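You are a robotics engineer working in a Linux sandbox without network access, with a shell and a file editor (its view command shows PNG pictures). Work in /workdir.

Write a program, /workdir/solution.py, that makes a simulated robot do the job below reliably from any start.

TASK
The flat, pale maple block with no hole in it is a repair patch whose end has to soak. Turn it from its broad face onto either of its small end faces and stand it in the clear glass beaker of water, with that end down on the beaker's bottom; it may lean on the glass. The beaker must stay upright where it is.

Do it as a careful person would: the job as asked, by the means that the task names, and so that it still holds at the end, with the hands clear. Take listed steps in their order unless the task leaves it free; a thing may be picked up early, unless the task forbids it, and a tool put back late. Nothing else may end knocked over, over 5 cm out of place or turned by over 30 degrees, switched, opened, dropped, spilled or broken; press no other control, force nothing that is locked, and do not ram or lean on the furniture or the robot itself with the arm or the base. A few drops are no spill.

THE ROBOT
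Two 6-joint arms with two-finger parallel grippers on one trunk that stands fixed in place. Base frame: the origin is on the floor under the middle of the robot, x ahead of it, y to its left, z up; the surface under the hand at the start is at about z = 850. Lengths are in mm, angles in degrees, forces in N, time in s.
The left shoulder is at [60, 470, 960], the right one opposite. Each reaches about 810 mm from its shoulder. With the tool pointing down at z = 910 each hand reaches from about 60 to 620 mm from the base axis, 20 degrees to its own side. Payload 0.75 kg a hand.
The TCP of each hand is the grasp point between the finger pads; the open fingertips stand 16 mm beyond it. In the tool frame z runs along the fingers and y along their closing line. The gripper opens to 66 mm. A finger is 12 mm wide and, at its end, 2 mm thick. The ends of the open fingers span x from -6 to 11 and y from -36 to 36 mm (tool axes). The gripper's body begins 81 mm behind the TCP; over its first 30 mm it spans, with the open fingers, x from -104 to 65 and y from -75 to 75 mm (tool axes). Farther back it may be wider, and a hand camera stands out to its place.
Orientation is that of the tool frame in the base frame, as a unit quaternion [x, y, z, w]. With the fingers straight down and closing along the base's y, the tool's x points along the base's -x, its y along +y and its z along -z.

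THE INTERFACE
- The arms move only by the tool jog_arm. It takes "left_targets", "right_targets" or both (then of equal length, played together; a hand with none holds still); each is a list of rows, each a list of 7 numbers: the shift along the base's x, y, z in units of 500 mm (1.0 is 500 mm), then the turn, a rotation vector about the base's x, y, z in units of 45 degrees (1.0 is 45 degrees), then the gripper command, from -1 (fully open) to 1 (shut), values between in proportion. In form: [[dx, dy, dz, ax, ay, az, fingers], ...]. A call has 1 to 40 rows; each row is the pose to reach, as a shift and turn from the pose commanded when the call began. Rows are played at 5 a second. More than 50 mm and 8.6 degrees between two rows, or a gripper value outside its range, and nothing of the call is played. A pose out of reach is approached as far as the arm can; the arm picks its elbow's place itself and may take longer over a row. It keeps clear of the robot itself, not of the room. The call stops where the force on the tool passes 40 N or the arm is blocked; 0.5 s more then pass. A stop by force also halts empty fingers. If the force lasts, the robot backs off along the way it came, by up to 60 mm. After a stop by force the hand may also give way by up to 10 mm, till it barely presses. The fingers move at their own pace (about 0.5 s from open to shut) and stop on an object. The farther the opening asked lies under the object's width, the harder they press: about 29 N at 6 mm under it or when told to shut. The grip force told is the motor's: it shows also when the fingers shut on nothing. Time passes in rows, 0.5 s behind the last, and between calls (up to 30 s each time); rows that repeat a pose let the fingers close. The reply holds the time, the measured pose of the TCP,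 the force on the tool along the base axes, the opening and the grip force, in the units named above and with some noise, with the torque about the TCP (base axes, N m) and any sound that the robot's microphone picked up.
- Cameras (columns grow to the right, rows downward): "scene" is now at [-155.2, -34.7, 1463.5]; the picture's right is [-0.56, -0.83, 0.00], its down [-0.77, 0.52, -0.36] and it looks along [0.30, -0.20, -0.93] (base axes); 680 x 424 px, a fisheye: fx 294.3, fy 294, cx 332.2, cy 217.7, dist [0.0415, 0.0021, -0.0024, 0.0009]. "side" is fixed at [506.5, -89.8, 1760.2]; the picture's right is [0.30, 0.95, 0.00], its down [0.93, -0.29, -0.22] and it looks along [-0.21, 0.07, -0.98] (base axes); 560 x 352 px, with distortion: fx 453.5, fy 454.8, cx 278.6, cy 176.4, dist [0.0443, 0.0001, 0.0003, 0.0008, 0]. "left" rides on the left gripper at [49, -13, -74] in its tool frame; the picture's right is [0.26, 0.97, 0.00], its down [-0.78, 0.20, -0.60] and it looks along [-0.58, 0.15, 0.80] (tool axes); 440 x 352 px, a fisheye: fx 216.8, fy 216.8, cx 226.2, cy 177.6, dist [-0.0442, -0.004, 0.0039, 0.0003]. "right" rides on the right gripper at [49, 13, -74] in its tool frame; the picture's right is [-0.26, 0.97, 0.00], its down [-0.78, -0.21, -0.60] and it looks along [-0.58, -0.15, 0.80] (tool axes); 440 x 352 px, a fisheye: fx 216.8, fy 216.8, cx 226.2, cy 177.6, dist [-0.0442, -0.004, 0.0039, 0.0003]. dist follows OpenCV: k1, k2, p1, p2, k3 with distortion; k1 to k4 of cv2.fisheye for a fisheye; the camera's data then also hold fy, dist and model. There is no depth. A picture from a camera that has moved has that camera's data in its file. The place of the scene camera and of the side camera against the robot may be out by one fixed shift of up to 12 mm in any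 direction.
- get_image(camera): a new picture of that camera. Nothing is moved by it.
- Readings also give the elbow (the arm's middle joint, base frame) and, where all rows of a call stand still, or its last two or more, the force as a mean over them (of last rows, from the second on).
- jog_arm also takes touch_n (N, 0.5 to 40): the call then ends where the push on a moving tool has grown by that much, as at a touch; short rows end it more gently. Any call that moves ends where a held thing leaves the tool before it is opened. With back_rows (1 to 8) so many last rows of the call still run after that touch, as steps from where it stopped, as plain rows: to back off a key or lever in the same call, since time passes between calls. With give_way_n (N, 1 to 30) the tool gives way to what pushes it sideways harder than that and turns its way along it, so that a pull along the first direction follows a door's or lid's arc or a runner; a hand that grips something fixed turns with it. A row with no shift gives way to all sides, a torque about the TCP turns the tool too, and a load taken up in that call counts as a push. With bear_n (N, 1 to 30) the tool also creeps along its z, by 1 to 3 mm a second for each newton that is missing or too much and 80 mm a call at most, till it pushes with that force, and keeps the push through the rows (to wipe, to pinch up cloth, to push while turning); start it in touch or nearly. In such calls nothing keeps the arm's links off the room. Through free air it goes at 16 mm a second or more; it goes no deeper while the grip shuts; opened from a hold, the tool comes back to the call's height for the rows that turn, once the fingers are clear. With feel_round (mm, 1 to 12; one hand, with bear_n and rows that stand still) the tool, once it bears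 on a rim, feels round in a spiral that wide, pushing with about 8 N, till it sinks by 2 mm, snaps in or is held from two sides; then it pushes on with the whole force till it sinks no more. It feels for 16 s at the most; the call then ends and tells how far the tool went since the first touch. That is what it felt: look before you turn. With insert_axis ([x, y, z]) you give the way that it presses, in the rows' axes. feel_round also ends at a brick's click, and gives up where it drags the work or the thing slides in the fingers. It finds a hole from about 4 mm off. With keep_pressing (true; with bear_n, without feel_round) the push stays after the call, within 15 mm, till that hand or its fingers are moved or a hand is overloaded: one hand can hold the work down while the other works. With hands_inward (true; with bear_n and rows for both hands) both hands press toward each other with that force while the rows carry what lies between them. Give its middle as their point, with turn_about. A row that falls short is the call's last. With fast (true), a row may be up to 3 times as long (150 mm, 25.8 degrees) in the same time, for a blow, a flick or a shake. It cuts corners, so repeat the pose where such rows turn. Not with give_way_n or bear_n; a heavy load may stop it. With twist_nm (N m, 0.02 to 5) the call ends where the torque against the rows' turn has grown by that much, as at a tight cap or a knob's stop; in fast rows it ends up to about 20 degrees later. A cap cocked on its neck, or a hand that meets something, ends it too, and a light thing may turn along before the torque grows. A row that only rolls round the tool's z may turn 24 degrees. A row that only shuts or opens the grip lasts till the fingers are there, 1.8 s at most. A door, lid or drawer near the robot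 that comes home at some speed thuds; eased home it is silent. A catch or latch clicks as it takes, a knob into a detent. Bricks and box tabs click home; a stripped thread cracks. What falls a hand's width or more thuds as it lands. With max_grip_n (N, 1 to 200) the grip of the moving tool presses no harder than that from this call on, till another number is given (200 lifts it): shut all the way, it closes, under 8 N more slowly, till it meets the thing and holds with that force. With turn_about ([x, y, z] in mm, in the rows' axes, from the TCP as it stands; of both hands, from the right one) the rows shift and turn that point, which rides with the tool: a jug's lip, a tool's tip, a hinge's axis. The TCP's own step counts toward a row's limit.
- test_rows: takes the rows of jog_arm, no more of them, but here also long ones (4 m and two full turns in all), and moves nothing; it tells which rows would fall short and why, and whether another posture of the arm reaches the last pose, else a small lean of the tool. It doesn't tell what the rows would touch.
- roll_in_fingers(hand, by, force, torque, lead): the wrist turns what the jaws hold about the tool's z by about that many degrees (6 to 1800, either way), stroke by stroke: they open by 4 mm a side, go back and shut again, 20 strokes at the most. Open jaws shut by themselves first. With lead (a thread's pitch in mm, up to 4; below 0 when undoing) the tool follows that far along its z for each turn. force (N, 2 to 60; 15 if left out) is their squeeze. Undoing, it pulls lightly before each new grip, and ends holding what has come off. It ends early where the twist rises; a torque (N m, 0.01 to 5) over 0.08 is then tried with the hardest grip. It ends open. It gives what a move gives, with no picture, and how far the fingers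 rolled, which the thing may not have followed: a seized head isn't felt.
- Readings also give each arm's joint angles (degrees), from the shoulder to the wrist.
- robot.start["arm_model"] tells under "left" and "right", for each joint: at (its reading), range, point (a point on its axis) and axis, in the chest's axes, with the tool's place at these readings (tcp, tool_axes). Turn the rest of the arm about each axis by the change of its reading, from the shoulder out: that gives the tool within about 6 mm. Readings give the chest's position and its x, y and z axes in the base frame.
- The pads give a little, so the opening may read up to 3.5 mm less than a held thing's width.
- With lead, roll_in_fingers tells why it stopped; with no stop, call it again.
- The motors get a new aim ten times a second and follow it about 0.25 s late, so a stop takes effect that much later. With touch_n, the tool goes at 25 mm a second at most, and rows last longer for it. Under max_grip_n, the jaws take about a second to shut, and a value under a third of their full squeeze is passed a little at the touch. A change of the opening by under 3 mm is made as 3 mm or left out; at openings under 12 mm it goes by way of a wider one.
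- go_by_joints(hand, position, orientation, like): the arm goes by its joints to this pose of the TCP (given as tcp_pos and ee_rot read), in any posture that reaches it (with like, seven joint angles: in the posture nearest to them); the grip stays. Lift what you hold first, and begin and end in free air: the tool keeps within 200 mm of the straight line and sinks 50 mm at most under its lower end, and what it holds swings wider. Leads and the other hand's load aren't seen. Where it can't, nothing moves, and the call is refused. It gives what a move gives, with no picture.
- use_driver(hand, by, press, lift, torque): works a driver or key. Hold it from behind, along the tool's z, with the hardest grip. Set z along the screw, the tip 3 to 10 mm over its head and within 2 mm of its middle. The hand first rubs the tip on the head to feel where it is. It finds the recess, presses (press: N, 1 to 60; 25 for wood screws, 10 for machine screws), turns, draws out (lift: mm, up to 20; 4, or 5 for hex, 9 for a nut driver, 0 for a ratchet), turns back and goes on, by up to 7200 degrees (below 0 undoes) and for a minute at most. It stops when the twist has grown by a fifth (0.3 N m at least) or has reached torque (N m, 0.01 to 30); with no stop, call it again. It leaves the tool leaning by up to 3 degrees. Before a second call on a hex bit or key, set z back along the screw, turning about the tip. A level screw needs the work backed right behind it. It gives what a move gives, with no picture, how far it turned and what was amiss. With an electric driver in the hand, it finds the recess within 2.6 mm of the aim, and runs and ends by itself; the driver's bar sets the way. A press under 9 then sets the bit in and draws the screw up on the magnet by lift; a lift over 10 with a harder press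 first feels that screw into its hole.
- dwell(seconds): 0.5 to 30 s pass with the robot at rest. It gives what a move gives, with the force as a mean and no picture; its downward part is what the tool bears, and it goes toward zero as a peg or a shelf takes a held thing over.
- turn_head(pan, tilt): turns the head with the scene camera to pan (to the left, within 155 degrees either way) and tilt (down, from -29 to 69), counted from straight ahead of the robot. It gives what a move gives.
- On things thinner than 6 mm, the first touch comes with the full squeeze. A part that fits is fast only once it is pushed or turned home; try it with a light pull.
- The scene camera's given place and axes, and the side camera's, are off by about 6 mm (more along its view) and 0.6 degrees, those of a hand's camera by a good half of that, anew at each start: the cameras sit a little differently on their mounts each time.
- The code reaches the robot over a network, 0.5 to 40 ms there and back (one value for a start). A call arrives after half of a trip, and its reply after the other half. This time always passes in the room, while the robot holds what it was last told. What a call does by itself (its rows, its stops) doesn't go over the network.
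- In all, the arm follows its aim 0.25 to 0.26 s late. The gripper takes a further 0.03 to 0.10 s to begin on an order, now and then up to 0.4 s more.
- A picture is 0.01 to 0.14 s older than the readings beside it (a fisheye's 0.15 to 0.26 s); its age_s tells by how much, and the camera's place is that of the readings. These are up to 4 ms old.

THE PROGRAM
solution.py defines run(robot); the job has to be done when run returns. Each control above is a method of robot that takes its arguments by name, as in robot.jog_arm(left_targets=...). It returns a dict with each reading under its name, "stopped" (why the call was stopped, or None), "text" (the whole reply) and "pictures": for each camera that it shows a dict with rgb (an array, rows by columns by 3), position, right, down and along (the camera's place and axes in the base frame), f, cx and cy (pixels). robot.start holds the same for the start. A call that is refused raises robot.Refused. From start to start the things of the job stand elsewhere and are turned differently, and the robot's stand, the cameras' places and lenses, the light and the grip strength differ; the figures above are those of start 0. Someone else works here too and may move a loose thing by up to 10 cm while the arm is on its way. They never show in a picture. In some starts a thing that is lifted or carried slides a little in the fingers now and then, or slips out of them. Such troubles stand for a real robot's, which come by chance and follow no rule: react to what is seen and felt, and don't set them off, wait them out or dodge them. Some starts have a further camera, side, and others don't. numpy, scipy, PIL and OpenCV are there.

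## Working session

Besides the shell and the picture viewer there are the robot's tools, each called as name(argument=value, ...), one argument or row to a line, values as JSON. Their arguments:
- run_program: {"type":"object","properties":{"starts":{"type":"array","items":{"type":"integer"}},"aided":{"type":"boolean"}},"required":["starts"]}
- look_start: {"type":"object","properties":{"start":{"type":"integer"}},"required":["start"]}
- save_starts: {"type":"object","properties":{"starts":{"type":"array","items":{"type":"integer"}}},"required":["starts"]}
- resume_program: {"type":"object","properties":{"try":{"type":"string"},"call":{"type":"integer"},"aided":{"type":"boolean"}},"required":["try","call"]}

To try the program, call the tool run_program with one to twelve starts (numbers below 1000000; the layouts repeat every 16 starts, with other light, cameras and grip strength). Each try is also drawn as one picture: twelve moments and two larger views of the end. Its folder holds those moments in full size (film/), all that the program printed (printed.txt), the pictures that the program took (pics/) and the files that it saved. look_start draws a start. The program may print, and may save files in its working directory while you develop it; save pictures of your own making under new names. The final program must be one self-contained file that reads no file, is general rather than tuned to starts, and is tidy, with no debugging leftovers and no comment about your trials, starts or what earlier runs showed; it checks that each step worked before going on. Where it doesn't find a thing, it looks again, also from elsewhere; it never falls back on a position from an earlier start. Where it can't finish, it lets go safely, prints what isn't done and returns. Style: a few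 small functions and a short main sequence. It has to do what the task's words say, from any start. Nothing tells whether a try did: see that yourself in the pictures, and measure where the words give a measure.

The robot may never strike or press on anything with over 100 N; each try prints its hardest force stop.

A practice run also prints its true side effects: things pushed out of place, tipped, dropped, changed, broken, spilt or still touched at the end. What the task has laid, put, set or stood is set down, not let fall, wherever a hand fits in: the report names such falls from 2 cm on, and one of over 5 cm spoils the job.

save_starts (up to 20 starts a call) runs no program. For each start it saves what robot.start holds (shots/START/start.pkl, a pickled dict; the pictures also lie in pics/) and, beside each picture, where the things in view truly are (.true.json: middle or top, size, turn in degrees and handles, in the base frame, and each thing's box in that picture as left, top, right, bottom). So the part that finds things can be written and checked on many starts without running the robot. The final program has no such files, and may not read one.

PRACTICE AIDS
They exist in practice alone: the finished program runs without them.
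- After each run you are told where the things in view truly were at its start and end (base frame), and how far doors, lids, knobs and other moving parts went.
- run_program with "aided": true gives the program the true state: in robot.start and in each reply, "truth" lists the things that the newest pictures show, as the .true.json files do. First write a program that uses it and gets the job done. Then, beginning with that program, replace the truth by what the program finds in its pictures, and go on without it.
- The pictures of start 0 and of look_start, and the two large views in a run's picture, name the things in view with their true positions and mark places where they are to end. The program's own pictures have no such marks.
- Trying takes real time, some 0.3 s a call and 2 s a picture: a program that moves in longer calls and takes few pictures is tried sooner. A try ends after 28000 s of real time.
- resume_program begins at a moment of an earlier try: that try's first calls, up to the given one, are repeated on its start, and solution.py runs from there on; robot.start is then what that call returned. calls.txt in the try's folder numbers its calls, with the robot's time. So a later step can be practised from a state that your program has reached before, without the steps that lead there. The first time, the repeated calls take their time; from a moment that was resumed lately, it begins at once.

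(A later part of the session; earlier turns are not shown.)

```bash
cd /workdir/dev; cat -n main.py | sed -n 1,470p
```

```text
     1	"""Stand the maple patch on its end in the beaker of water.
     2	
     3	The head's camera finds both things roughly; the working hand's camera guides the grasp and the way into the beaker.
     4	Poses are 4 x 4 matrices in the base frame (mm). The block's frame has x along its length, away from the gripped
     5	end, and z out of the face that the hand's camera sees. The beaker's frame stands in the middle of its foot.
     6	"""
     7	import cv2
     8	import numpy as np
     9	from numpy.linalg import inv, norm
    10	from scipy.optimize import least_squares
    11	from scipy.spatial.transform import Rotation
    12	
    13	TABLE = 850.0
    14	HALF = np.array([55.0, 30.0, 6.0])                  # half the block's size
    15	RIM_R, RIM_Z, FLOOR_Z = 35.5, 94.0, 4.0             # the beaker
    16	WATER_R, WATER_Z = 33.0, 24.0
    17	WORKPLACE = (430.0, -20.0)                          # the middle of the part of the bench that is searched
    18	BRINK = 300.0                                       # nearer to the robot than this the bench may end
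    19	
    20	UPPER_ARM, FOREARM, HAND, ELBOW_BEND = 305.9, 300.0, 200.0, 11.31
    21	JOINT_RANGE = np.array([[-175, -104, 2, -175, -105, -175], [175, 70, 178, 175, 126, 175]])
    22	SQUINT = 0.3                                        # sideways correction of what the hand's camera measures
    23	OPEN, SHUT = -1.0, 1.0
    24	ATTEMPTS = 10
    25	
    26	
    27	class Trouble(Exception):
    28	    """A step did not work."""
    29	
    30	
    31	def require(condition, trouble):
    32	    if not condition:
    33	        raise Trouble(trouble)
    34	
    35	
    36	def best(rated):
    37	    return max(rated, key=lambda pair: pair[0])
    38	
    39	
    40	# ---------------------------------------------------------------- geometry
    41	
    42	def pose(axes=np.eye(3), at=(0, 0, 0)):
    43	    matrix = np.eye(4)
    44	    matrix[:3, :3], matrix[:3, 3] = axes, at
    45	    return matrix
    46	
    47	
    48	def turn(axes, degrees):
    49	    return Rotation.from_euler(axes, degrees, degrees=True).as_matrix()
    50	
    51	
    52	def spin(vector):
    53	    return Rotation.from_rotvec(vector, degrees=True).as_matrix()
    54	
    55	
    56	def shift(x=0.0, y=0.0, z=0.0):
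    57	    return pose(at=(x, y, z))
    58	
    59	
    60	def nudge(step):
    61	    return pose(spin(step[3:]), step[:3])
    62	
    63	
    64	def change(a, b):
    65	    """Shift and rotation vector that lead from pose a to pose b."""
    66	    return np.r_[b[:3, 3] - a[:3, 3], Rotation.from_matrix(b[:3, :3] @ a[:3, :3].T).as_rotvec(degrees=True)]
    67	
    68	
    69	def place(frame, points):
    70	    return np.asarray(points, float) @ frame[:3, :3].T + frame[:3, 3]
    71	
    72	
    73	def azimuth(vector):
    74	    return np.degrees(np.arctan2(vector[1], vector[0]))
    75	
    76	
    77	# The tool in the block's frame. It leans, so that the gripper's body clears the bench when the block hangs.
    78	LEANING = turn("y", 180 - 22)
    79	GRASP = pose(LEANING, [-41, 0, 0.5] - LEANING @ [-1.9, 0, 17.3])
    80	
    81	LOOKOUT = pose(turn("ZY", [45, 180 - 20]), [320, -100, TABLE + 300])    # the tool, overlooking the workplace
    82	HANGING = turn("y", 90) @ turn("x", 180)                                # the upright block's axes
    83	
    84	# Points that outline the block and the gripper, each in its own frame.
    85	CORNERS = HALF * [[x, y, z] for x in (-1, 1) for y in (-1, 1) for z in (-1, 1)]
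    86	GRIPPER = np.array([[x, y, z]
    87	                    for z, back, front, wide in ((17, -2, 11, 36), (-15, -12, 18, 48), (-48, -24, 25, 62),
    88	                                                 (-81, -104, 65, 75), (-130, -104, 65, 75))
    89	                    for x in np.linspace(back, front, 7) for y in np.linspace(-wide, wide, 7)])
    90	
    91	
    92	# ---------------------------------------------------------------- the arm
    93	
    94	def directions(start, path):
    95	    """For each point of a path and each joint: the way that the joint last moved, or else will first move."""
    96	    ways, anchor = np.zeros((len(path), 6)), start
    97	    for i, q in enumerate(path):
    98	        moving = np.abs(q - anchor) > 0.06
    99	        ways[i], anchor = np.where(moving, np.sign(q - anchor), ways[i - 1]), np.where(moving, q, anchor)
   100	    for i in reversed(range(len(path) - 1)):
   101	        ways[i] = np.where(ways[i] == 0, ways[i + 1], ways[i])
   102	    return cv2.blur(ways, (1, 3), borderType=cv2.BORDER_REPLICATE)      # a reversal takes three rows
   103	
   104	
   105	class Arm:
   106	    """One arm, moved along paths in its joints with their friction made up for."""
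   107	
   108	    def __init__(self, robot, side):
   109	        self.robot, self.side, self.reply = robot, side, robot.start
   110	        self.sense = 1 if side == "right" else -1
   111	        self.shoulder = np.array([60.0, -470.0 * self.sense, 960.0])
   112	        self.grip = OPEN
   113	        self.strain = np.zeros(6)       # how far the command is ahead of joints that something holds back
   114	        self.skew = np.eye(4)           # how the hand is truly turned against its readings
   115	        self.mount = None               # the hand's camera in the tool frame
   116	        self.mount_quality = 0.2        # a fit of the fingers has to beat this to be believed
   117	        self.held = None                # the block in the tool frame
   118	        self.source = None              # the tool's pose where it took the block
   119	
   120	    @property
   121	    def tool(self):
   122	        turned, at = self.reply[self.side + "_ee_rot"], self.reply[self.side + "_tcp_pos"]
   123	        return pose(Rotation.from_quat(turned).as_matrix(), at) @ self.skew
   124	
   125	    @property
   126	    def block(self):
   127	        return self.tool @ self.held
   128	
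   129	    @property
   130	    def width(self):
   131	        return self.reply[self.side + "_width"]
   132	
   133	    @property
   134	    def holding(self):
   135	        return self.grip == SHUT and abs(self.width - 2 * HALF[1]) < 4.5
   136	
   137	    @property
   138	    def joints(self):
   139	        read = np.delete(self.reply[self.side + "_joint angles"], 2)
   140	        exact = self.solve(self.tool, read)
   141	        return exact if exact is not None and np.abs(exact - read).max() < 0.6 else read
   142	
   143	    def forward(self, q):
   144	        swivel = turn("z", self.sense * q[0])
   145	        upper, fore = swivel @ turn("y", q[1] + ELBOW_BEND), swivel @ turn("y", q[1] + q[2])
   146	        hand = fore @ turn("ZYZ", q[3:] * [self.sense, 1, self.sense])
   147	        tcp = self.shoulder + UPPER_ARM * upper[:, 2] + FOREARM * fore[:, 2] + HAND * hand[:, 2]
   148	        return pose(hand, tcp) @ self.skew
   149	
   150	    def wrist(self, tool):
   151	        return place(tool @ self.skew.T, [0, 0, -HAND]) - self.shoulder
   152	
   153	    def solve(self, tool, like=None):
   154	        """Joint angles for a tool pose, or None where it is out of reach."""
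   155	        wrist = self.wrist(tool)
   156	        span = norm(wrist)
   157	        if not 100 < span < UPPER_ARM + FOREARM:
   158	            return None
   159	        spread = (UPPER_ARM ** 2 - FOREARM ** 2) / span
   160	        pitch, above, below = np.degrees(np.arccos(
   161	            [wrist[2] / span, (span + spread) / (2 * UPPER_ARM), (span - spread) / (2 * FOREARM)]))
   162	        bend = turn("ZY", [azimuth(wrist), pitch + below]).T @ (tool @ self.skew.T)[:3, :3]
   163	        hand = Rotation.from_matrix(bend).as_euler("ZYZ", degrees=True) * [self.sense, 1, self.sense]
   164	        arm = [self.sense * azimuth(wrist), pitch - above - ELBOW_BEND, above + below + ELBOW_BEND]
   165	        both = np.r_[arm, hand], np.r_[arm, (hand * [1, -1, 1] + [0, 180, 0]) % 360 - 180]
   166	        return both[0] if like is None else min(both, key=lambda q: np.abs(q - like).sum())
   167	
   168	    def posture(self, tool, like=None):
   169	        q = self.solve(tool, like)
   170	        require(q is not None, "a pose is out of reach")
   171	        return q
   172	
   173	    def ease(self, *tools):
   174	        """Degrees that these poses leave to a joint's end, a straight elbow or a straight wrist."""
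   175	        postures = [self.solve(tool) for tool in tools]
   176	        if any(q is None for q in postures):
   177	            return -np.inf
   178	        return min(min(*(q - JOINT_RANGE[0]), *(JOINT_RANGE[1] - q), q[2] - 20, q[4] - 8) for q in postures)
   179	
   180	    def within_reach(self, tool):
   181	        """The pose, drawn level toward the shoulder as far as the arm needs it."""
   182	        wrist = self.wrist(tool)
   183	        beyond = max(0, 1 - np.sqrt(585 ** 2 - wrist[2] ** 2) / norm(wrist[:2]))
   184	        return shift(*(-beyond * wrist[:2])) @ tool
   185	
   186	    def dead_band(self, q):
   187	        """Degrees by which the command has to lead each joint before it moves."""
   188	        return np.array([0.12, 0.45 + 0.0016 * norm(self.wrist(self.forward(q))[:2]), 0.45, 0.12, 0.25, 0.15])
   189	
   190	    def jog(self, changes):
   191	        rows = [[*(c[:3] / 500).tolist(), *(c[3:] / 45).tolist(), self.grip] for c in changes]
   192	        try:
   193	            self.reply = self.robot.jog_arm(**{self.side + "_targets": rows})
   194	        except self.robot.Refused as refusal:
   195	            raise Trouble(f"a move was refused ({refusal})") from refusal
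   196	
   197	    def follow(self, curve):
   198	        """Go along curve(t), joint angles for t from 0 to 1, and end with the joints relaxed."""
   199	        poses = [self.forward(curve(t)) for t in np.linspace(0, 1, 21)]
   200	        steps = np.array([change(a, b) for a, b in zip(poses, poses[1:])])
   201	        count = int(20 * max(norm(steps[:, :3], axis=1).max() / 20, norm(steps[:, 3:], axis=1).max() / 3.5)) + 3
   202	        if count > 36:
   203	            self.follow(lambda t: curve(t / 2))
   204	            lag = self.joints - curve(0.5)
   205	            self.follow(lambda t: curve(0.5 + t / 2) + (1 - t) * lag)
   206	            return
   207	        start, path = self.joints, [curve(t) for t in (1 - np.cos(np.linspace(0, np.pi, count + 1)[1:])) / 2]
   208	        ways = directions(start, path)
   209	        aims = [q + way * self.dead_band(q) for q, way in zip([start, *path], [0.8 * ways[0], *ways])]
   210	        commanded = self.forward(start + self.strain)
   211	        self.jog([change(commanded, self.forward(q)) for q in aims + aims[-1:] * 2 + path[-1:]])
   212	        self.strain = np.zeros(6)
   213	        require(not self.reply["stopped"], self.reply["stopped"])
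   214	
   215	    def line(self, goal):
   216	        start, like = self.tool, self.joints
   217	        way = change(start, goal)
   218	        self.follow(lambda t: self.posture(pose(spin(t * way[3:]) @ start[:3, :3], start[:3, 3] + t * way[:3]), like))
   219	
   220	    def swing(self, goal):
   221	        """Go by the joints, in an arc that keeps the hand and its load above the beaker."""
   222	        self.skew = np.eye(4)
   223	        start, end = self.joints, self.posture(goal)
   224	        load = np.r_[GRIPPER, place(self.held, CORNERS)] if self.holding else GRIPPER
   225	
   226	        def arc(rise):
   227	            return lambda t: start + t * (end - start) - [0, rise * np.sin(np.pi * t), 0, 0, 0, 0]
   228	
   229	        def lowest(curve, samples):
   230	            return min(place(self.forward(curve(t)), load)[:, 2].min() for t in np.linspace(0, 1, samples))
   231	
   232	        floor = min(TABLE + RIM_Z + 45, lowest(arc(0), 2) - 5)
   233	        self.follow(arc(next((rise for rise in range(0, 30, 2) if lowest(arc(rise), 25) > floor), 30)))
   234	
   235	    def rise(self, height):
   236	        """Go straight up until the TCP is so high above the bench."""
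   237	        if self.tool[2, 3] < TABLE + height - 10:
   238	            self.line(self.within_reach(shift(z=TABLE + height - self.tool[2, 3]) @ self.tool))
   239	
   240	    def park(self):
   241	        self.rise(200)
   242	        self.swing(pose(turn("y", 180), [280, -430 * self.sense, TABLE + 300]))
   243	
   244	    def inch(self, miss, may_land):
   245	        """Make miss(tool) small with as few joints as will do, since each adds its own error."""
   246	        start, now = self.joints, miss(self.tool)
   247	        slopes = np.column_stack([miss(self.forward(start + step)) - now for step in np.eye(6)])
   248	        steps = [np.linalg.pinv(slopes * used) @ -now for used in np.ndindex(2, 2, 1, 1, 1, 2) if any(used)]
   249	        step = min(steps, key=lambda s: norm(miss(self.forward(start + s))) + sum(0.5 * (abs(s) > 1e-6) + 0.1 * abs(s)))
   250	        self.follow(lambda t: start + t * step)
   251	        if may_land:        # what the load lands on keeps the joints short of their command
   252	            self.strain = start + step - self.joints
   253	
   254	    def press(self, force, slide=np.eye(4)):
   255	        """Aim below the hand's place, which the soft joints turn into about this push (N), slide, and ease off."""
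   256	        depth = force * (norm(self.tool[:2, 3] - self.shoulder[:2]) / 385) ** 2
   257	        down = np.outer(np.interp(range(32), [0, 12, 24, 30], [0, depth, depth, 0]), [0, 0, -1, 0, 0, 0])
   258	        self.jog(down + np.outer(np.interp(range(32), [12, 22], [0, 1]), change(np.eye(4), slide)))
   259	
   260	    def fingers(self, grip):
   261	        self.grip = grip
   262	        self.jog(np.zeros((5, 6)))
   263	
   264	    def level(self, thing):
   265	        """A thing on the bench is level, so its seeming tilt is the hand's: correct the hand; give the thing's pose."""
   266	        tool, tilt = self.tool, np.degrees(np.cross(thing[:3, 2], [0, 0, 1]))
   267	        self.skew = self.skew @ pose(spin(tilt @ tool[:3, :3]))
   268	        return self.tool @ inv(tool) @ thing
   269	
   270	    def look(self):
   271	        view = View(self.robot.get_image(camera=self.side)["pictures"][self.side])
   272	        if self.mount is not None:
   273	            view.frame = self.tool @ self.mount
   274	        return view
   275	
   276	
   277	# ---------------------------------------------------------------- pictures
   278	
   279	class View:
   280	    """A fisheye picture with its camera's pose and the colour channels that the searches use."""
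   281	
   282	    def __init__(self, picture):
   283	        self.picture = picture
   284	        axes = np.column_stack([picture["right"], picture["down"], picture["along"]])
   285	        self.frame = pose(Rotation.from_matrix(axes).as_matrix(), picture["position"])
   286	        self.rgb = picture["rgb"].astype(np.float32)
   287	        red, self.green, blue = np.moveaxis(np.log(cv2.GaussianBlur(self.rgb, (0, 0), 0.7) + 8), -1, 0)
   288	        bench = (red - blue > 0.3) & (red > 4.35)
   289	        bench_red, bench_warm = (np.median(c[bench]) if bench.any() else 0 for c in (red, red - blue))
   290	        self.warm = np.where(red > 5.55, bench_warm, red - blue)    # low in water; glare counts as bench
   291	        self.pale = 1.2 * self.green - red                          # higher on maple than on the bench
   292	        self.grain = blue - self.green                              # striped on maple, even in glare
   293	        self.lit = np.float32((red > bench_red - 1.1) & (self.green < red + 0.1))
   294	        self.wood = cv2.erode(np.float32((red > bench_red - 0.75) & (self.warm > 0.12)), np.ones((3, 3)))
   295	
   296	    def pixels(self, points):
   297	        lens, p = self.picture, place(inv(self.frame), points)
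   298	        off_axis = norm(p[..., :2], axis=-1) + 1e-9
   299	        angle = np.arctan2(off_axis, p[..., 2])
   300	        scale = angle * np.polyval([*lens["dist"][3::-1], 1], angle ** 2) / off_axis
   301	        return p[..., :2] * scale[..., None] * [lens["f"], lens["fy"]] + [lens["cx"], lens["cy"]]
   302	
   303	
   304	def sample(channel, pixels):
   305	    flat = pixels.astype(np.float32).reshape(-1, pixels.shape[-2], 2)
   306	    return cv2.remap(channel, flat, None, cv2.INTER_LINEAR).reshape(pixels.shape[:-1] + channel.shape[2:])
   307	
   308	
   309	# ---------------------------------------------------------------- coarse searches, in maps of the bench from above
   310	
   311	CELL = 2.0
   312	
   313	
   314	def map_points(centre, span, height):
   315	    ticks = np.arange(-span, span + 1, CELL)
   316	    x, y = np.meshgrid(centre[0] + ticks, centre[1] + ticks)
   317	    return np.stack([x, y, np.full_like(x, TABLE + height)], -1)
   318	
   319	
   320	def beside(values, offset):
   321	    """The map's values at this offset (mm) from each cell."""
   322	    return np.roll(values, -np.round(np.asarray(offset)[::-1] / CELL).astype(int), (0, 1))
   323	
   324	
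   325	def best_cell(score, border):
   326	    inner = score[border:-border, border:-border]
   327	    row, column = np.add(np.unravel_index(inner.argmax(), inner.shape), border)
   328	    return float(score[row, column]), row, column
   329	
   330	
   331	def outlined(pale, wood):
   332	    """How well a rectangle of the block's size round each cell is paler than the wood beyond it."""
   333	    sides = []
   334	    for out in np.array([[1, 0], [-1, 0], [0, 1], [0, -1]]):
   335	        step = np.clip((beside(pale, -3 * out) - beside(pale, 3 * out)) / 0.06, -1, 1)
   336	        edge = 0.15 + beside(wood, -5 * out) * (0.45 + beside(wood, 3 * out) * (step - 0.6))
   337	        edge = cv2.dilate(cv2.blur(edge, (1, 25) if out[0] else (49, 1)), np.ones((1, 3) if out[0] else (3, 1)))
   338	        sides.append(beside(edge, out * HALF[:2]))
   339	    return (2 * np.mean(sides, 0) + np.min(sides, 0)) / 3
   340	
   341	
   342	def striped(grain, wood):
   343	    """How well that rectangle is filled with lengthwise stripes."""
   344	    def ripple(values, x, y):
   345	        return np.clip(np.abs(2 * values - beside(values, [x, y]) - beside(values, [-x, -y])) / 0.04, 0, 1)
   346	
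   347	    across, along = ripple(cv2.blur(grain, (15, 1)), 0, 8), ripple(cv2.blur(grain, (1, 5)), 8, 0)
   348	    return cv2.blur(wood * (across - along), (47, 23))
   349	
   350	
   351	def walled(pale, top, wall, wood, lit):
   352	    """How well a pale strip of the block's length round each cell tops a wall that is darker than all beside it."""
   353	    strip = sum(np.clip((pale - beside(pale, [0, y])) / 0.08, -1, 1) for y in (-12, 12)) / 2
   354	    top, wall = cv2.blur(top, (5, 1)), cv2.blur(wall, (5, 1))
   355	    ends = [np.clip(np.minimum(beside(top - wall, [x, 0]) / 0.4, beside(beside(wall, [x / 2, 0]) - wall, [x, 0]) / 0.3),
   356	                    -1, 1) for x in (-48, 48)]
   357	    shade = np.clip(0.8 * np.maximum(*ends) + 0.2 * np.minimum(*ends), 0, 1)
   358	    return cv2.blur(wood * strip, (45, 1)) * shade * cv2.blur(lit, (61, 21)) ** 2
   359	
   360	
   361	def best_place(maps, rate, middle):
   362	    """Score and pose of the best rated cell of these maps round a middle point, turned every way."""
   363	    size, found = len(maps[0]), []
   364	    half = (size - 1) / 2
   365	    for angle in range(0, 180, 5):
   366	        warp = cv2.getRotationMatrix2D((half, half), angle, 1)
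   367	        score, row, column = best_cell(rate(*(cv2.warpAffine(m, warp, (size, size)) for m in maps)), 30)
   368	        found.append((score, pose(turn("z", angle), middle) @ shift((column - half) * CELL, (row - half) * CELL)))
   369	    return best(found)
   370	
   371	
   372	def search_flat(view, centre, span):
   373	    """Score and pose of the place that looks most like the block on its broad face."""
   374	    pixels = view.pixels(map_points(centre, span + 60, 2 * HALF[2]))
   375	    return best_place([sample(channel, pixels) for channel in (view.pale, view.grain, view.wood)],
   376	                      lambda pale, grain, wood: 0.6 * (outlined(pale, wood) + striped(grain, wood)),
   377	                      [*centre[:2], TABLE + HALF[2]])
   378	
   379	
   380	def search_on_side(view, centre, span):
   381	    """The same for the block on its long narrow side; only the pose's height tells that it stands so."""
   382	    points = map_points(centre, span + 60, 2 * HALF[1])
   383	    pale, top, wood, lit = (sample(c, view.pixels(points)) for c in (view.pale, view.green, view.wood, view.lit))
   384	    wall = np.max([sample(view.green, view.pixels(points - [0, 0, depth])) for depth in (18, 32, 46)], 0)
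   385	    return best_place([pale, top, wall, wood * (points[..., 0] > BRINK - 15), lit], walled,
   386	                      [*centre[:2], TABLE + HALF[1]])
   387	
   388	
   389	def search_block(view, centre, span):
   390	    return best(search(view, centre, span) for search in (search_flat, search_on_side))
   391	
   392	
   393	def search_beaker(view, centre, span):
   394	    """Score and pose of the best grey disc with a thin ring above it."""
   395	    points = map_points(centre, span + 40, 0)
   396	    low, high = view.pixels(points + [0, 0, 29.5]), view.pixels(points + [0, 0, RIM_Z])
   397	    warm, lit, green = sample(view.warm, low), sample(view.lit, low), sample(view.green, high)
   398	    water, rim, slack = [], [], np.ones((3, 3))
   399	    for angle in np.radians(np.arange(0, 360, 15)):
   400	        out = np.array([np.cos(angle), np.sin(angle)])
   401	        step = np.clip((beside(warm, 36 * out) - beside(warm, 26 * out)) / 0.15, -1, 1)
   402	        water.append(0.3 + beside(lit, 36 * out) * (step - 0.3))
   403	        inner, outer = (beside(green, r * out) - beside(green, 34.2 * out) for r in (29.2, 39.2))
   404	        line = np.maximum(np.minimum(inner, outer), 0.5 * np.minimum(-inner, -outer))
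   405	        rim.append(cv2.dilate(np.clip(line / 0.1, 0, 1), slack))
   406	    water, rim = np.clip(np.mean(water, 0), 0, 1), cv2.dilate(np.mean(rim, 0), slack)
   407	    score, row, column = best_cell(water * np.sqrt(rim) * cv2.blur(lit, (21, 21)) ** 2, 20)
   408	    return score, pose(at=points[row, column])
   409	
   410	
   411	# ---------------------------------------------------------------- fine fits of a thing's edges
   412	# A model is a set of strokes: a few points along an edge, and the same points moved outward.
   413	# A cue rates the places across each stroke for how much they look like that edge.
   414	
   415	def strokes(a, b, count, outward):
   416	    along = np.linspace(a, b, count * 8).reshape(count, 8, 3)
   417	    return np.stack([along, along + outward], 1)
   418	
   419	
   420	def ring(radius, height, count):
   421	    angle = np.linspace(-np.pi, np.pi, 3 * count, endpoint=False).reshape(count, 3, 1)
   422	    out = np.concatenate([np.cos(angle), np.sin(angle), 0 * angle], -1)
   423	    return np.stack([radius * out, (radius + 1) * out], 1) + [0, 0, height]
   424	
   425	
   426	def block_edges(ends, first, last, count):
   427	    """The edges across these ends of the block, and those along it from first to last."""
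   428	    long, wide, thick = HALF
   429	    across = [strokes([x * long, 3 - wide, z * thick], [x * long, wide - 3, z * thick], 4, [x, 0, z]) for x, z in ends]
   430	    along = [strokes([first - long, y, thick], [last - long, y, thick], count, [0, y / wide, 0]) for y in (-wide, wide)]
   431	    return np.concatenate(across + along)
   432	
   433	
   434	def finger_edges(width):
   435	    edges = []
   436	    for side in (1, -1):
   437	        front, back = np.array([[x, side * (width / 2 + 0.5), 17.3] for x in (8.1, -1.9)])
   438	        inner, outer = np.array([[-0.35, 0.09 * side, -1], [0.21, 0.42 * side, -1]])
   439	        corner = front + [0, 1.6 * side, 0]
   440	        edges += [strokes(front - [2, 0, 0], back + [2, 0, 0], 2, [0, 0, 1]),
   441	                  strokes(back + 2 * inner, back + 26 * inner, 4, [-1, 0, 0]),
   442	                  strokes(corner + 2 * outer, corner + 20 * outer, 4, [1, 0, 0])]
   443	    return np.concatenate(edges)
   444	
   445	
   446	END_SIDES = np.concatenate([strokes(HALF * [-1, y, -0.8], HALF * [-1, y, 0.8], 2, [0, y, 0]) for y in (-1, 1)])
   447	FACE_EDGES = block_edges([(-1, 1), (1, 1)], 3, 107, 6)
   448	HELD_EDGES = block_edges([(-1, 1), (-1, -1), (1, 1)], 18, 107, 6)
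   449	LYING_EDGES = np.r_[HELD_EDGES, block_edges([], 2, 18, 2), END_SIDES]
   450	END_EDGES = np.r_[block_edges([(-1, 1), (-1, -1)], 2, 18, 2), END_SIDES]
   451	RIM_EDGES, WATER_EDGES = ring(RIM_R, RIM_Z, 48), ring(WATER_R, WATER_Z, 24)
   452	
   453	
   454	def rising(channel, across, gap=2):
   455	    profile = sample(channel, across).mean(1)
   456	    return np.roll(profile, -gap, 1) - np.roll(profile, gap, 1)
   457	
   458	
   459	def darker_inside(view, across):
   460	    return np.tanh(rising(view.rgb, across)[..., 1] / 50)
   461	
   462	
   463	def black_inside(view, across):
   464	    return rising(view.rgb, across)[..., 0] / 200
   465	
   466	
   467	def greyer_inside(view, across):
   468	    return np.tanh(rising(view.warm, across) / 0.1)
   469	
   470	
```

```bash
cd /workdir/dev; cat -n main.py | sed -n '471,$p'
```

```text
   471	def paler_inside(view, across):
   472	    wood = sample(view.wood, across).mean(1)
   473	    edge = 0.25 * rising(view.pale, across, 6) - rising(view.pale, across)
   474	    return np.tanh(edge / 0.03) * np.roll(wood, 4, 1) * (1 + np.roll(wood, -4, 1)) / 2 + edge
   475	
   476	
   477	def any_edge(view, across):
   478	    return np.tanh(np.hypot(norm(rising(view.rgb, across), axis=-1) / 45, rising(view.pale, across) / 0.04))
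   479	
   480	
   481	def snap(view, frame, model, cue, reach):
   482	    """For each stroke: the nearest good edge within reach (pixels), its normal and its strength."""
   483	    pixels, outside = np.moveaxis(view.pixels(place(frame, model)), 1, 0)
   484	    normal = np.gradient(pixels, axis=1)[..., ::-1] * [1, -1]
   485	    normal *= np.sign(np.sum(normal * (outside - pixels), (1, 2), keepdims=True))
   486	    normal /= norm(normal, axis=-1, keepdims=True) + 1e-9
   487	    offsets = np.arange(-reach - 5, reach + 5.01, 0.5)
   488	    rating = cue(view, pixels[:, :, None] + normal[:, :, None] * offsets[:, None])
   489	    offsets, before, here, after = offsets[10:-10], rating[:, 9:-11], rating[:, 10:-10], rating[:, 11:-9]
   490	    peaks = np.where((here >= before) & (here > after), np.clip(here, 0, None), 0)
   491	    chosen = np.arange(len(model)), np.argmax(peaks * np.exp(-0.5 * (offsets / reach) ** 2), 1)
   492	    between = np.clip(0.25 * (before - after)[chosen] / ((before - 2 * here + after)[chosen] - 1e-9), -0.25, 0.25)
   493	    return pixels + normal * (offsets[chosen[1]] + between)[:, None, None], normal, np.minimum(peaks[chosen], 1)
   494	
   495	
   496	def fit(view, guess, doubt, parts, start=(0, 0, 0, 0, 0, 0), reaches=(8, 5, 3, 2)):
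   497	    """Quality (0 to 1) and pose of the fit of (model, cue) parts; doubt is the guess's, in mm and degrees."""
   498	    def misses(step):
   499	        return np.sum((view.pixels(place(guess @ nudge(step), points)) - edges) * normal, -1).mean(1)
   500	
   501	    def residuals(step, scale):
   502	        miss = misses(step) / scale
   503	        return np.r_[weight * np.sign(miss) * scale * np.sqrt(np.log1p(miss ** 2)) / 0.3, step / doubt]
   504	
   505	    points, found = np.concatenate([model[:, 0] for model, _ in parts]), np.array(start, float)
   506	    for reach in reaches:
   507	        snapped = [snap(view, guess @ nudge(found), model, cue, reach) for model, cue in parts]
   508	        edges, normal, weight = map(np.concatenate, zip(*snapped))
   509	        found = least_squares(residuals, found, x_scale=doubt, max_nfev=12, args=[max(reach / 4, 0.5)]).x
   510	    return float(np.mean(weight * np.exp(-misses(found) ** 2))), guess @ nudge(found)
   511	
   512	
   513	def fit_widely(view, guess, doubt, parts, starts):
   514	    return best(fit(view, guess, doubt, parts, start, (12, 6, 3, 2)) for start in starts)
   515	
   516	
   517	def fit_fingers(view, tool, width):
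   518	    starts = [(x, y, 0, 0, 0, 0) for x in (-3, 3) for y in (-4, 4)]
   519	    return fit_widely(view, tool, [3, 3, 3, 0.25, 0.25, 0.25], [(finger_edges(width), black_inside)], starts)
   520	
   521	
   522	def fit_lying(view, guess, doubt):
   523	    """Fit the block on the bench, with and without the help of its paleness, which glare wipes out."""
   524	    rough = fit(view, guess, doubt, [(FACE_EDGES, paler_inside)], reaches=(14, 8, 4, 2))[1]
   525	    parts = [(LYING_EDGES, any_edge)]
   526	    return best([fit(view, rough, doubt, parts, reaches=(3, 2)), fit(view, guess, doubt, parts)])
   527	
   528	
   529	def fit_held(view, guess):
   530	    """Fit the block in the fingers, where it may have slid and tipped a little."""
   531	    slides = [(x, 0, z - 0.8 * tip, 0, tip, 0) for x in (-4, 4) for z in (-3, 3) for tip in (-8, 0, 8)]
   532	    return fit_widely(view, guess, [6, 1.5, 6, 1, 8, 1], [(HELD_EDGES, any_edge)], [np.zeros(6)] + slides)
   533	
   534	
   535	def fit_standing(view, guess):
   536	    """Fit the upper end of the block as it stands in the beaker."""
   537	    starts = [(x, 0, z, 0, 0, 0) for x in (-4, 0, 4) for z in (-4, 0, 4)]
   538	    return fit_widely(view, guess, [6, 2, 4, 2, 2, 2], [(END_EDGES, any_edge)], starts)
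   539	
   540	
   541	def behind_block(view, block, points):
   542	    eye = place(inv(block), view.frame[:3, 3])
   543	    rays = place(inv(block), points) - eye
   544	    near, far = np.sort([(-HALF - 1.5 - eye) / rays, (HALF + 1.5 - eye) / rays], 0)
   545	    return near.max(-1) < np.minimum(far.min(-1), 1)
   546	
   547	
   548	def fit_beaker(view, guess, block, doubt=(4, 4, 4, 0.1, 0.1, 0.1)):
   549	    """Fit the rim, and the water's edge where it shows through the mouth."""
   550	    eye, shore = place(inv(guess), view.frame[:3, 3]), WATER_EDGES[:, 0, 1]
   551	    at_rim = shore + (eye - shore) * (RIM_Z - WATER_Z) / (eye[2] - WATER_Z)
   552	    parts = (RIM_EDGES, darker_inside), (WATER_EDGES[norm(at_rim[:, :2], axis=1) < RIM_R - 4.5], greyer_inside)
   553	    parts = [(model[~behind_block(view, block, place(guess, model[:, 0, 1]))], cue) for model, cue in parts]
   554	    parts = [(model, cue) for model, cue in parts if len(model)]
   555	    return fit(view, guess, doubt, parts) if parts else (0.0, guess)
   556	
   557	
   558	# ---------------------------------------------------------------- finding and taking the block
   559	
   560	def overviews(arm):
   561	    """Pictures of the workplace: by the head's camera, again with the arm aside, then by the hand's."""
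   562	    for pan, tilt in (0, 50), (-20, 60), (20, 60):
   563	        arm.robot.turn_head(pan=pan, tilt=tilt)
   564	        yield View(arm.robot.get_image(camera="scene")["pictures"]["scene"])
   565	        arm.park()
   566	    arm.swing(LOOKOUT)
   567	    yield arm.look()
   568	
   569	
   570	def survey(arm, name, search, span, sure):
   571	    """Rough pose of a thing, from the first picture that is sure of it, or else from those that agree."""
   572	    found = []
   573	    for view in overviews(arm):
   574	        score, frame = search(view, WORKPLACE, span)
   575	        if score > sure:
   576	            return frame
   577	        found.append((score, frame))
   578	    score, frame = best((sum(s for s, other in found if norm((other - one)[:2, 3]) < 30), one) for _, one in found)
   579	    require(score > sure, f"the {name} is not in sight")
   580	    return frame
   581	
   582	
   583	def scope(arm, tool, beaker):
   584	    """The lesser of the arm's ease in coming down to this pose and the gripper's distance from the beaker there."""
   585	    hull = place(inv(beaker) @ tool, GRIPPER)
   586	    room = np.maximum(norm(hull[:, :2], axis=1) - RIM_R, hull[:, 2] - RIM_Z).min()
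   587	    return min(arm.ease(tool, shift(z=60) @ tool), room)
   588	
   589	
   590	def choose_end(arm, block, beaker):
   591	    """The block's pose counted from the end that the arm takes with most scope and least swivel."""
   592	    def merit(end):
   593	        return min(scope(arm, end @ GRASP, beaker), 25) - norm(change(arm.tool, end @ GRASP)[3:]) / 30
   594	
   595	    return max(block, block @ pose(turn("z", 180)), key=merit)
   596	
   597	
   598	def grasp_scope(arm, block, beaker):
   599	    return scope(arm, choose_end(arm, block, beaker) @ GRASP, beaker)
   600	
   601	
   602	def choose_arm(right, left, block, beaker):
   603	    """The right arm, unless only the left one can take the block where it is."""
   604	    if grasp_scope(right, block, beaker) <= 10 < grasp_scope(left, block, beaker):
   605	        right.park()
   606	        return left
   607	    return right
   608	
   609	
   610	def choose_way(arm, block, beaker, ways):
   611	    """The shift of the block that leaves most scope to take it, of those that do not lead toward the brink."""
   612	    safe = [way for way in ways if way[0] > min(-15, BRINK + HALF[0] - block[0, 3])]
   613	    return max(safe, key=lambda way: grasp_scope(arm, pose(at=way) @ block, beaker))
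   614	
   615	
   616	def shove(arm, point, way, force, beaker):
   617	    """Put the shut fingertips down at a point and slide them this way, pressing down with this force."""
   618	    touches = [pose(turn("ZY", [arm.sense * heading, 180 - lean]), point) @ shift(z=-17)
   619	               for heading in range(0, 121, 10) for lean in (20, 35)]
   620	    slide = pose(at=way)
   621	    merit, touch = best((min(scope(arm, tool, beaker), scope(arm, slide @ tool, beaker)), tool) for tool in touches)
   622	    require(merit > 5, "the block is out of reach")
   623	    arm.swing(arm.within_reach(shift(z=140) @ touch))
   624	    arm.fingers(SHUT)
   625	    arm.line(touch)
   626	    arm.press(force, slide)
   627	    arm.rise(150)
   628	    arm.fingers(OPEN)
   629	
   630	
   631	def drag(arm, block, beaker):
   632	    """Slide the block away from the beaker, to where it can be taken; gives that place."""
   633	    away = azimuth(block[:3, 3] - beaker[:3, 3])
   634	    way = choose_way(arm, block, beaker, [turn("z", away + angle) @ [100, 0, 0] for angle in range(-90, 91, 30)])
   635	    shove(arm, block[:3, 3] + [0, 0, HALF[2]], way, 8, beaker)
   636	    return pose(at=way) @ block
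   637	
   638	
   639	def topple(arm, block, beaker):
   640	    """Push the block over from its long narrow side; gives the place where it falls."""
   641	    flat, across = shift(z=HALF[2] - HALF[1]) @ block, (HALF[1] + HALF[2]) * block[:3, 1]
   642	    way = choose_way(arm, flat, beaker, [across, -across])
   643	    shove(arm, block[:3, 3] - 1.5 * way + [0, 0, 10], 2.4 * way, 0, beaker)
   644	    return pose(at=way) @ flat
   645	
   646	
   647	def calibrate(arm):
   648	    """Find how the hand's camera sits, from the picture that shows the open fingers best."""
   649	    view = arm.look()
   650	    quality, tool = fit_fingers(view, arm.tool, arm.width)
   651	    if quality > arm.mount_quality:
   652	        arm.mount, arm.mount_quality = inv(tool) @ view.frame, quality
   653	    require(arm.mount is not None, "the fingers are not seen")
   654	
   655	
   656	def hover(arm, block, beaker):
   657	    """Come over the block and find it with the hand's camera; drag it clear if it cannot be taken where it lies."""
   658	    for _ in range(4):
   659	        expected = choose_end(arm, block, beaker)
   660	        arm.swing(arm.within_reach(expected @ shift(x=-25, z=130) @ GRASP))
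   661	        calibrate(arm)
   662	        view = arm.look()
   663	        guess = search_flat(view, expected[:3, 3], 140)[1]
   664	        guess = guess @ pose(turn("z", 180 * (guess[:3, 0] @ expected[:3, 0] < 0)))
   665	        quality, block = fit_lying(view, guess, [10, 10, 15, 3, 3, 4])
   666	        require(quality > 0.64 and block[2, 2] > 0.97, "the block is not where it was seen")
   667	        off, block = change(expected, block), arm.level(block)
   668	        if norm(off[:2]) < 45 and abs(off[5]) < 25 and scope(arm, block @ GRASP, beaker) > 10:
   669	            return block
   670	        if grasp_scope(arm, block, beaker) <= 10:
   671	            block = drag(arm, block, beaker)
   672	    raise Trouble("the block does not lie where it can be taken")
   673	
   674	
   675	def descend(arm, block):
   676	    """Lower the open fingers round the block's end, looking at every step."""
   677	    heights = [60, 30, 14, 0]
   678	    for _ in range(12):
   679	        goal = shift(z=heights[0]) @ GRASP
   680	        arm.line(block @ goal)
   681	        quality, block = fit_lying(arm.look(), block, [4, 4, 4, 1, 1, 1.5])
   682	        require(quality > 0.5, "the block has moved")
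   683	        off = change(goal, inv(block) @ arm.tool)[:3]
   684	        if heights[0] == 0 and off[2] > 5:      # a finger has landed on the block
   685	            heights.insert(0, 14)
   686	        elif heights[0] > 14 or np.all(np.abs(off) < ([4, 1.8, 4] if heights[0] else [2.5, 3, 1.5])):
   687	            heights.pop(0)
   688	        if not heights:
   689	            return
   690	    raise Trouble("the fingers do not come round the block")
   691	
   692	
   693	def grip(arm):
   694	    arm.fingers(SHUT)
   695	    require(arm.holding, "the fingers missed the block")
   696	    arm.held, arm.source = inv(GRASP), arm.tool
   697	
   698	
   699	def check_hold(arm, view):
   700	    """Measure anew how the block sits in the fingers."""
   701	    require(arm.holding, "the block slipped out")
   702	    quality, block = fit_held(view, arm.block)
   703	    require(quality > 0.5, "the block has shifted in the fingers")
   704	    arm.held = inv(arm.tool) @ block
   705	
   706	
   707	# ---------------------------------------------------------------- standing it in the beaker
   708	
   709	def upright(beaker, height, swung=0):
   710	    """The block's pose on the beaker's axis, its lower end so high."""
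   711	    return beaker @ pose(turn("y", -swung) @ HANGING, [0, 0, height + 2 * HALF[0]]) @ shift(HALF[0])
   712	
   713	
   714	def hanging(arm, beaker, height):
   715	    return upright(beaker, height) @ inv(arm.held)
   716	
   717	
   718	def peeking(arm, beaker):
   719	    """The tool pose that holds the block above the beaker, its end swung out of the camera's way."""
   720	    return upright(beaker, RIM_Z + 45, swung=16) @ inv(arm.held)
   721	
   722	
   723	def lower_end(block, beaker):
   724	    """Where the block's lower end is: ahead of the beaker's axis, aside of it, and how high."""
   725	    return place(inv(beaker) @ block, [HALF[0], 0, 0]) + [0, SQUINT, 0]
   726	
   727	
   728	def face_arm(arm, beaker):
   729	    """The beaker's frame turned to the heading from which the arm serves it with most ease."""
   730	    def rate(frame):
   731	        poses = peeking(arm, frame), hanging(arm, frame, RIM_Z + 25), hanging(arm, frame, 0)
   732	        return min(arm.ease(*poses), 30) + (180 - norm(change(arm.tool, poses[1])[3:])) / 30, frame
   733	
   734	    straight = azimuth(beaker[:3, 3] - arm.shoulder) - azimuth(beaker[:3, 0])
   735	    merit, frame = best(rate(beaker @ pose(turn("z", straight + angle))) for angle in range(-50, 51, 5))
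   736	    require(merit > 0, "the beaker is out of reach")
   737	    return frame
   738	
   739	
   740	def carry(arm, beaker):
   741	    """Turn the block upright and bring it over the beaker; gives the beaker's pose as seen from there."""
   742	    arm.rise(170)
   743	    for _ in range(3):
   744	        beaker = face_arm(arm, beaker)
   745	        arm.swing(peeking(arm, beaker))
   746	        view = arm.look()
   747	        check_hold(arm, view)
   748	        guess = search_beaker(view, beaker[:3, 3], 140)[1] @ pose(beaker[:3, :3])
   749	        quality, found = fit_beaker(view, guess, arm.block, [10, 10, 15, 3, 3, 0.1])
   750	        require(quality > 0.4, "the beaker is not where it was seen")
   751	        moved, beaker = norm((found - beaker)[:2, 3]), arm.level(found)
   752	        if moved < 50:
   753	            return beaker
   754	    raise Trouble("the beaker does not stand still")
   755	
   756	
   757	def watch(arm, beaker):
   758	    """Measure the hold and the beaker anew."""
   759	    view = arm.look()
   760	    check_hold(arm, view)
   761	    quality, beaker = fit_beaker(view, beaker, arm.block)
   762	    require(quality > 0.3, "the beaker has moved")
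   763	    return beaker
   764	
   765	
   766	def trim(arm, beaker):
   767	    """One small move: up off the rim, over to the middle of the mouth, or, once it is there, down into it."""
   768	    ahead, aside, height = lower_end(arm.block, beaker)
   769	    overhang = np.hypot(abs(ahead) + HALF[2], abs(aside) + HALF[1]) - norm(HALF[1:])
   770	    goal = RIM_Z + 10 if height < RIM_Z + 4.5 else height if overhang > 1.3 else RIM_Z - 13
   771	    arm.inch(lambda tool: (lower_end(tool @ arm.held, beaker) - [0, 0, goal]) * [0.35, 1, 0.2], may_land=goal < RIM_Z)
   772	
   773	
   774	def enter(arm, beaker):
   775	    """Line the block's end up with the mouth and put it in; come anew from above where trimming does not help."""
   776	    for step in range(48):
   777	        if step % 12 == 0 or abs(lower_end(arm.block, beaker)[0]) > 4.5:
   778	            arm.line(hanging(arm, beaker, RIM_Z + 25))
   779	            beaker = watch(arm, beaker)
   780	            arm.line(hanging(arm, beaker, RIM_Z + 9))
   781	        else:
   782	            trim(arm, beaker)
   783	        beaker = watch(arm, beaker)
   784	        if lower_end(arm.block, beaker)[2] < RIM_Z - 4:
   785	            return beaker
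   786	    raise Trouble("the block does not go into the beaker")
   787	
   788	
   789	def gap_below(arm, beaker):
   790	    """How far the block that stands in the beaker is above its bottom; infinite if it is not seen there."""
   791	    view, guesses = arm.look(), [beaker @ shift(x, y) for x in (-6, 0, 6) for y in (-6, 0, 6)]
   792	    beaker_seen, beaker = best(fit_beaker(view, guess, upright(guess, FLOOR_Z)) for guess in guesses)
   793	    block_seen, block = fit_standing(view, upright(beaker, FLOOR_Z + 2))
   794	    top = place(inv(beaker) @ block, [-HALF[0], 0, 0])[2]
   795	    return top - 2 * HALF[0] - FLOOR_Z if beaker_seen > 0.25 and block_seen > 0.55 else np.inf
   796	
   797	
   798	def seat(arm, beaker):
   799	    """Let the block down and press it onto the beaker's bottom, where it fits snugly."""
   800	    for height in 55, 25, FLOOR_Z + 1:
   801	        arm.line(hanging(arm, beaker, height))
   802	        quality, seen = fit_beaker(arm.look(), beaker, arm.block)
   803	        beaker = seen if quality > 0.3 else beaker
   804	    for force in 15, 22:
   805	        arm.press(force)
   806	        if gap_below(arm, beaker) < 2:
   807	            break
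   808	    return beaker
   809	
   810	
   811	def let_go(arm, beaker):
   812	    arm.fingers(OPEN)
   813	    arm.line(arm.within_reach(shift(z=45) @ arm.tool))
   814	    require(gap_below(arm, beaker) < 4.7, "the block is not seen on the beaker's bottom")
   815	
   816	
   817	# ---------------------------------------------------------------- the job
   818	
   819	def put_in(right, left):
   820	    """One attempt at the whole job, from wherever the things now are."""
   821	    beaker = survey(right, "beaker", search_beaker, span=300, sure=0.4)
   822	    block = survey(right, "block", search_block, span=420, sure=0.7)
   823	    arm = choose_arm(right, left, block, beaker)
   824	    if block[2, 3] > TABLE + 2 * HALF[2]:
   825	        block = topple(arm, block, beaker)
   826	    descend(arm, hover(arm, block, beaker))
   827	    grip(arm)
   828	    beaker = carry(arm, beaker)
   829	    try:
   830	        beaker = seat(arm, enter(arm, beaker))
   831	    except Trouble:
   832	        if arm.holding:     # if not, the block may have slipped down into the beaker
   833	            raise
   834	    let_go(arm, beaker)
   835	
   836	
   837	def withdraw(arm):
   838	    """Take the hand aside, after laying a block that is still in it back where it was taken."""
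   839	    if arm.holding:
   840	        arm.rise(230)
   841	        arm.swing(arm.within_reach(shift(z=150) @ arm.source))
   842	        arm.line(shift(z=20) @ arm.source)
   843	        arm.line(arm.source)
   844	    arm.fingers(OPEN)
   845	    arm.park()
   846	
   847	
   848	def works(step, *arguments):
   849	    try:
   850	        step(*arguments)
   851	        return True
   852	    except Trouble as trouble:
   853	        print(f"Trouble: {trouble}.")
   854	        return False
   855	
   856	
   857	def run(robot):
   858	    right, left = Arm(robot, "right"), Arm(robot, "left")
   859	    works(calibrate, left)
   860	    works(left.park)
   861	    for _ in range(ATTEMPTS):
   862	        done = works(put_in, right, left)
   863	        clear = [works(withdraw, arm) or works(withdraw, arm) for arm in (right, left)]
   864	        if done or not all(clear):
   865	            break
   866	    print("The block stands in the beaker." if done else "Not done: the block is not seen standing in the beaker.")
```

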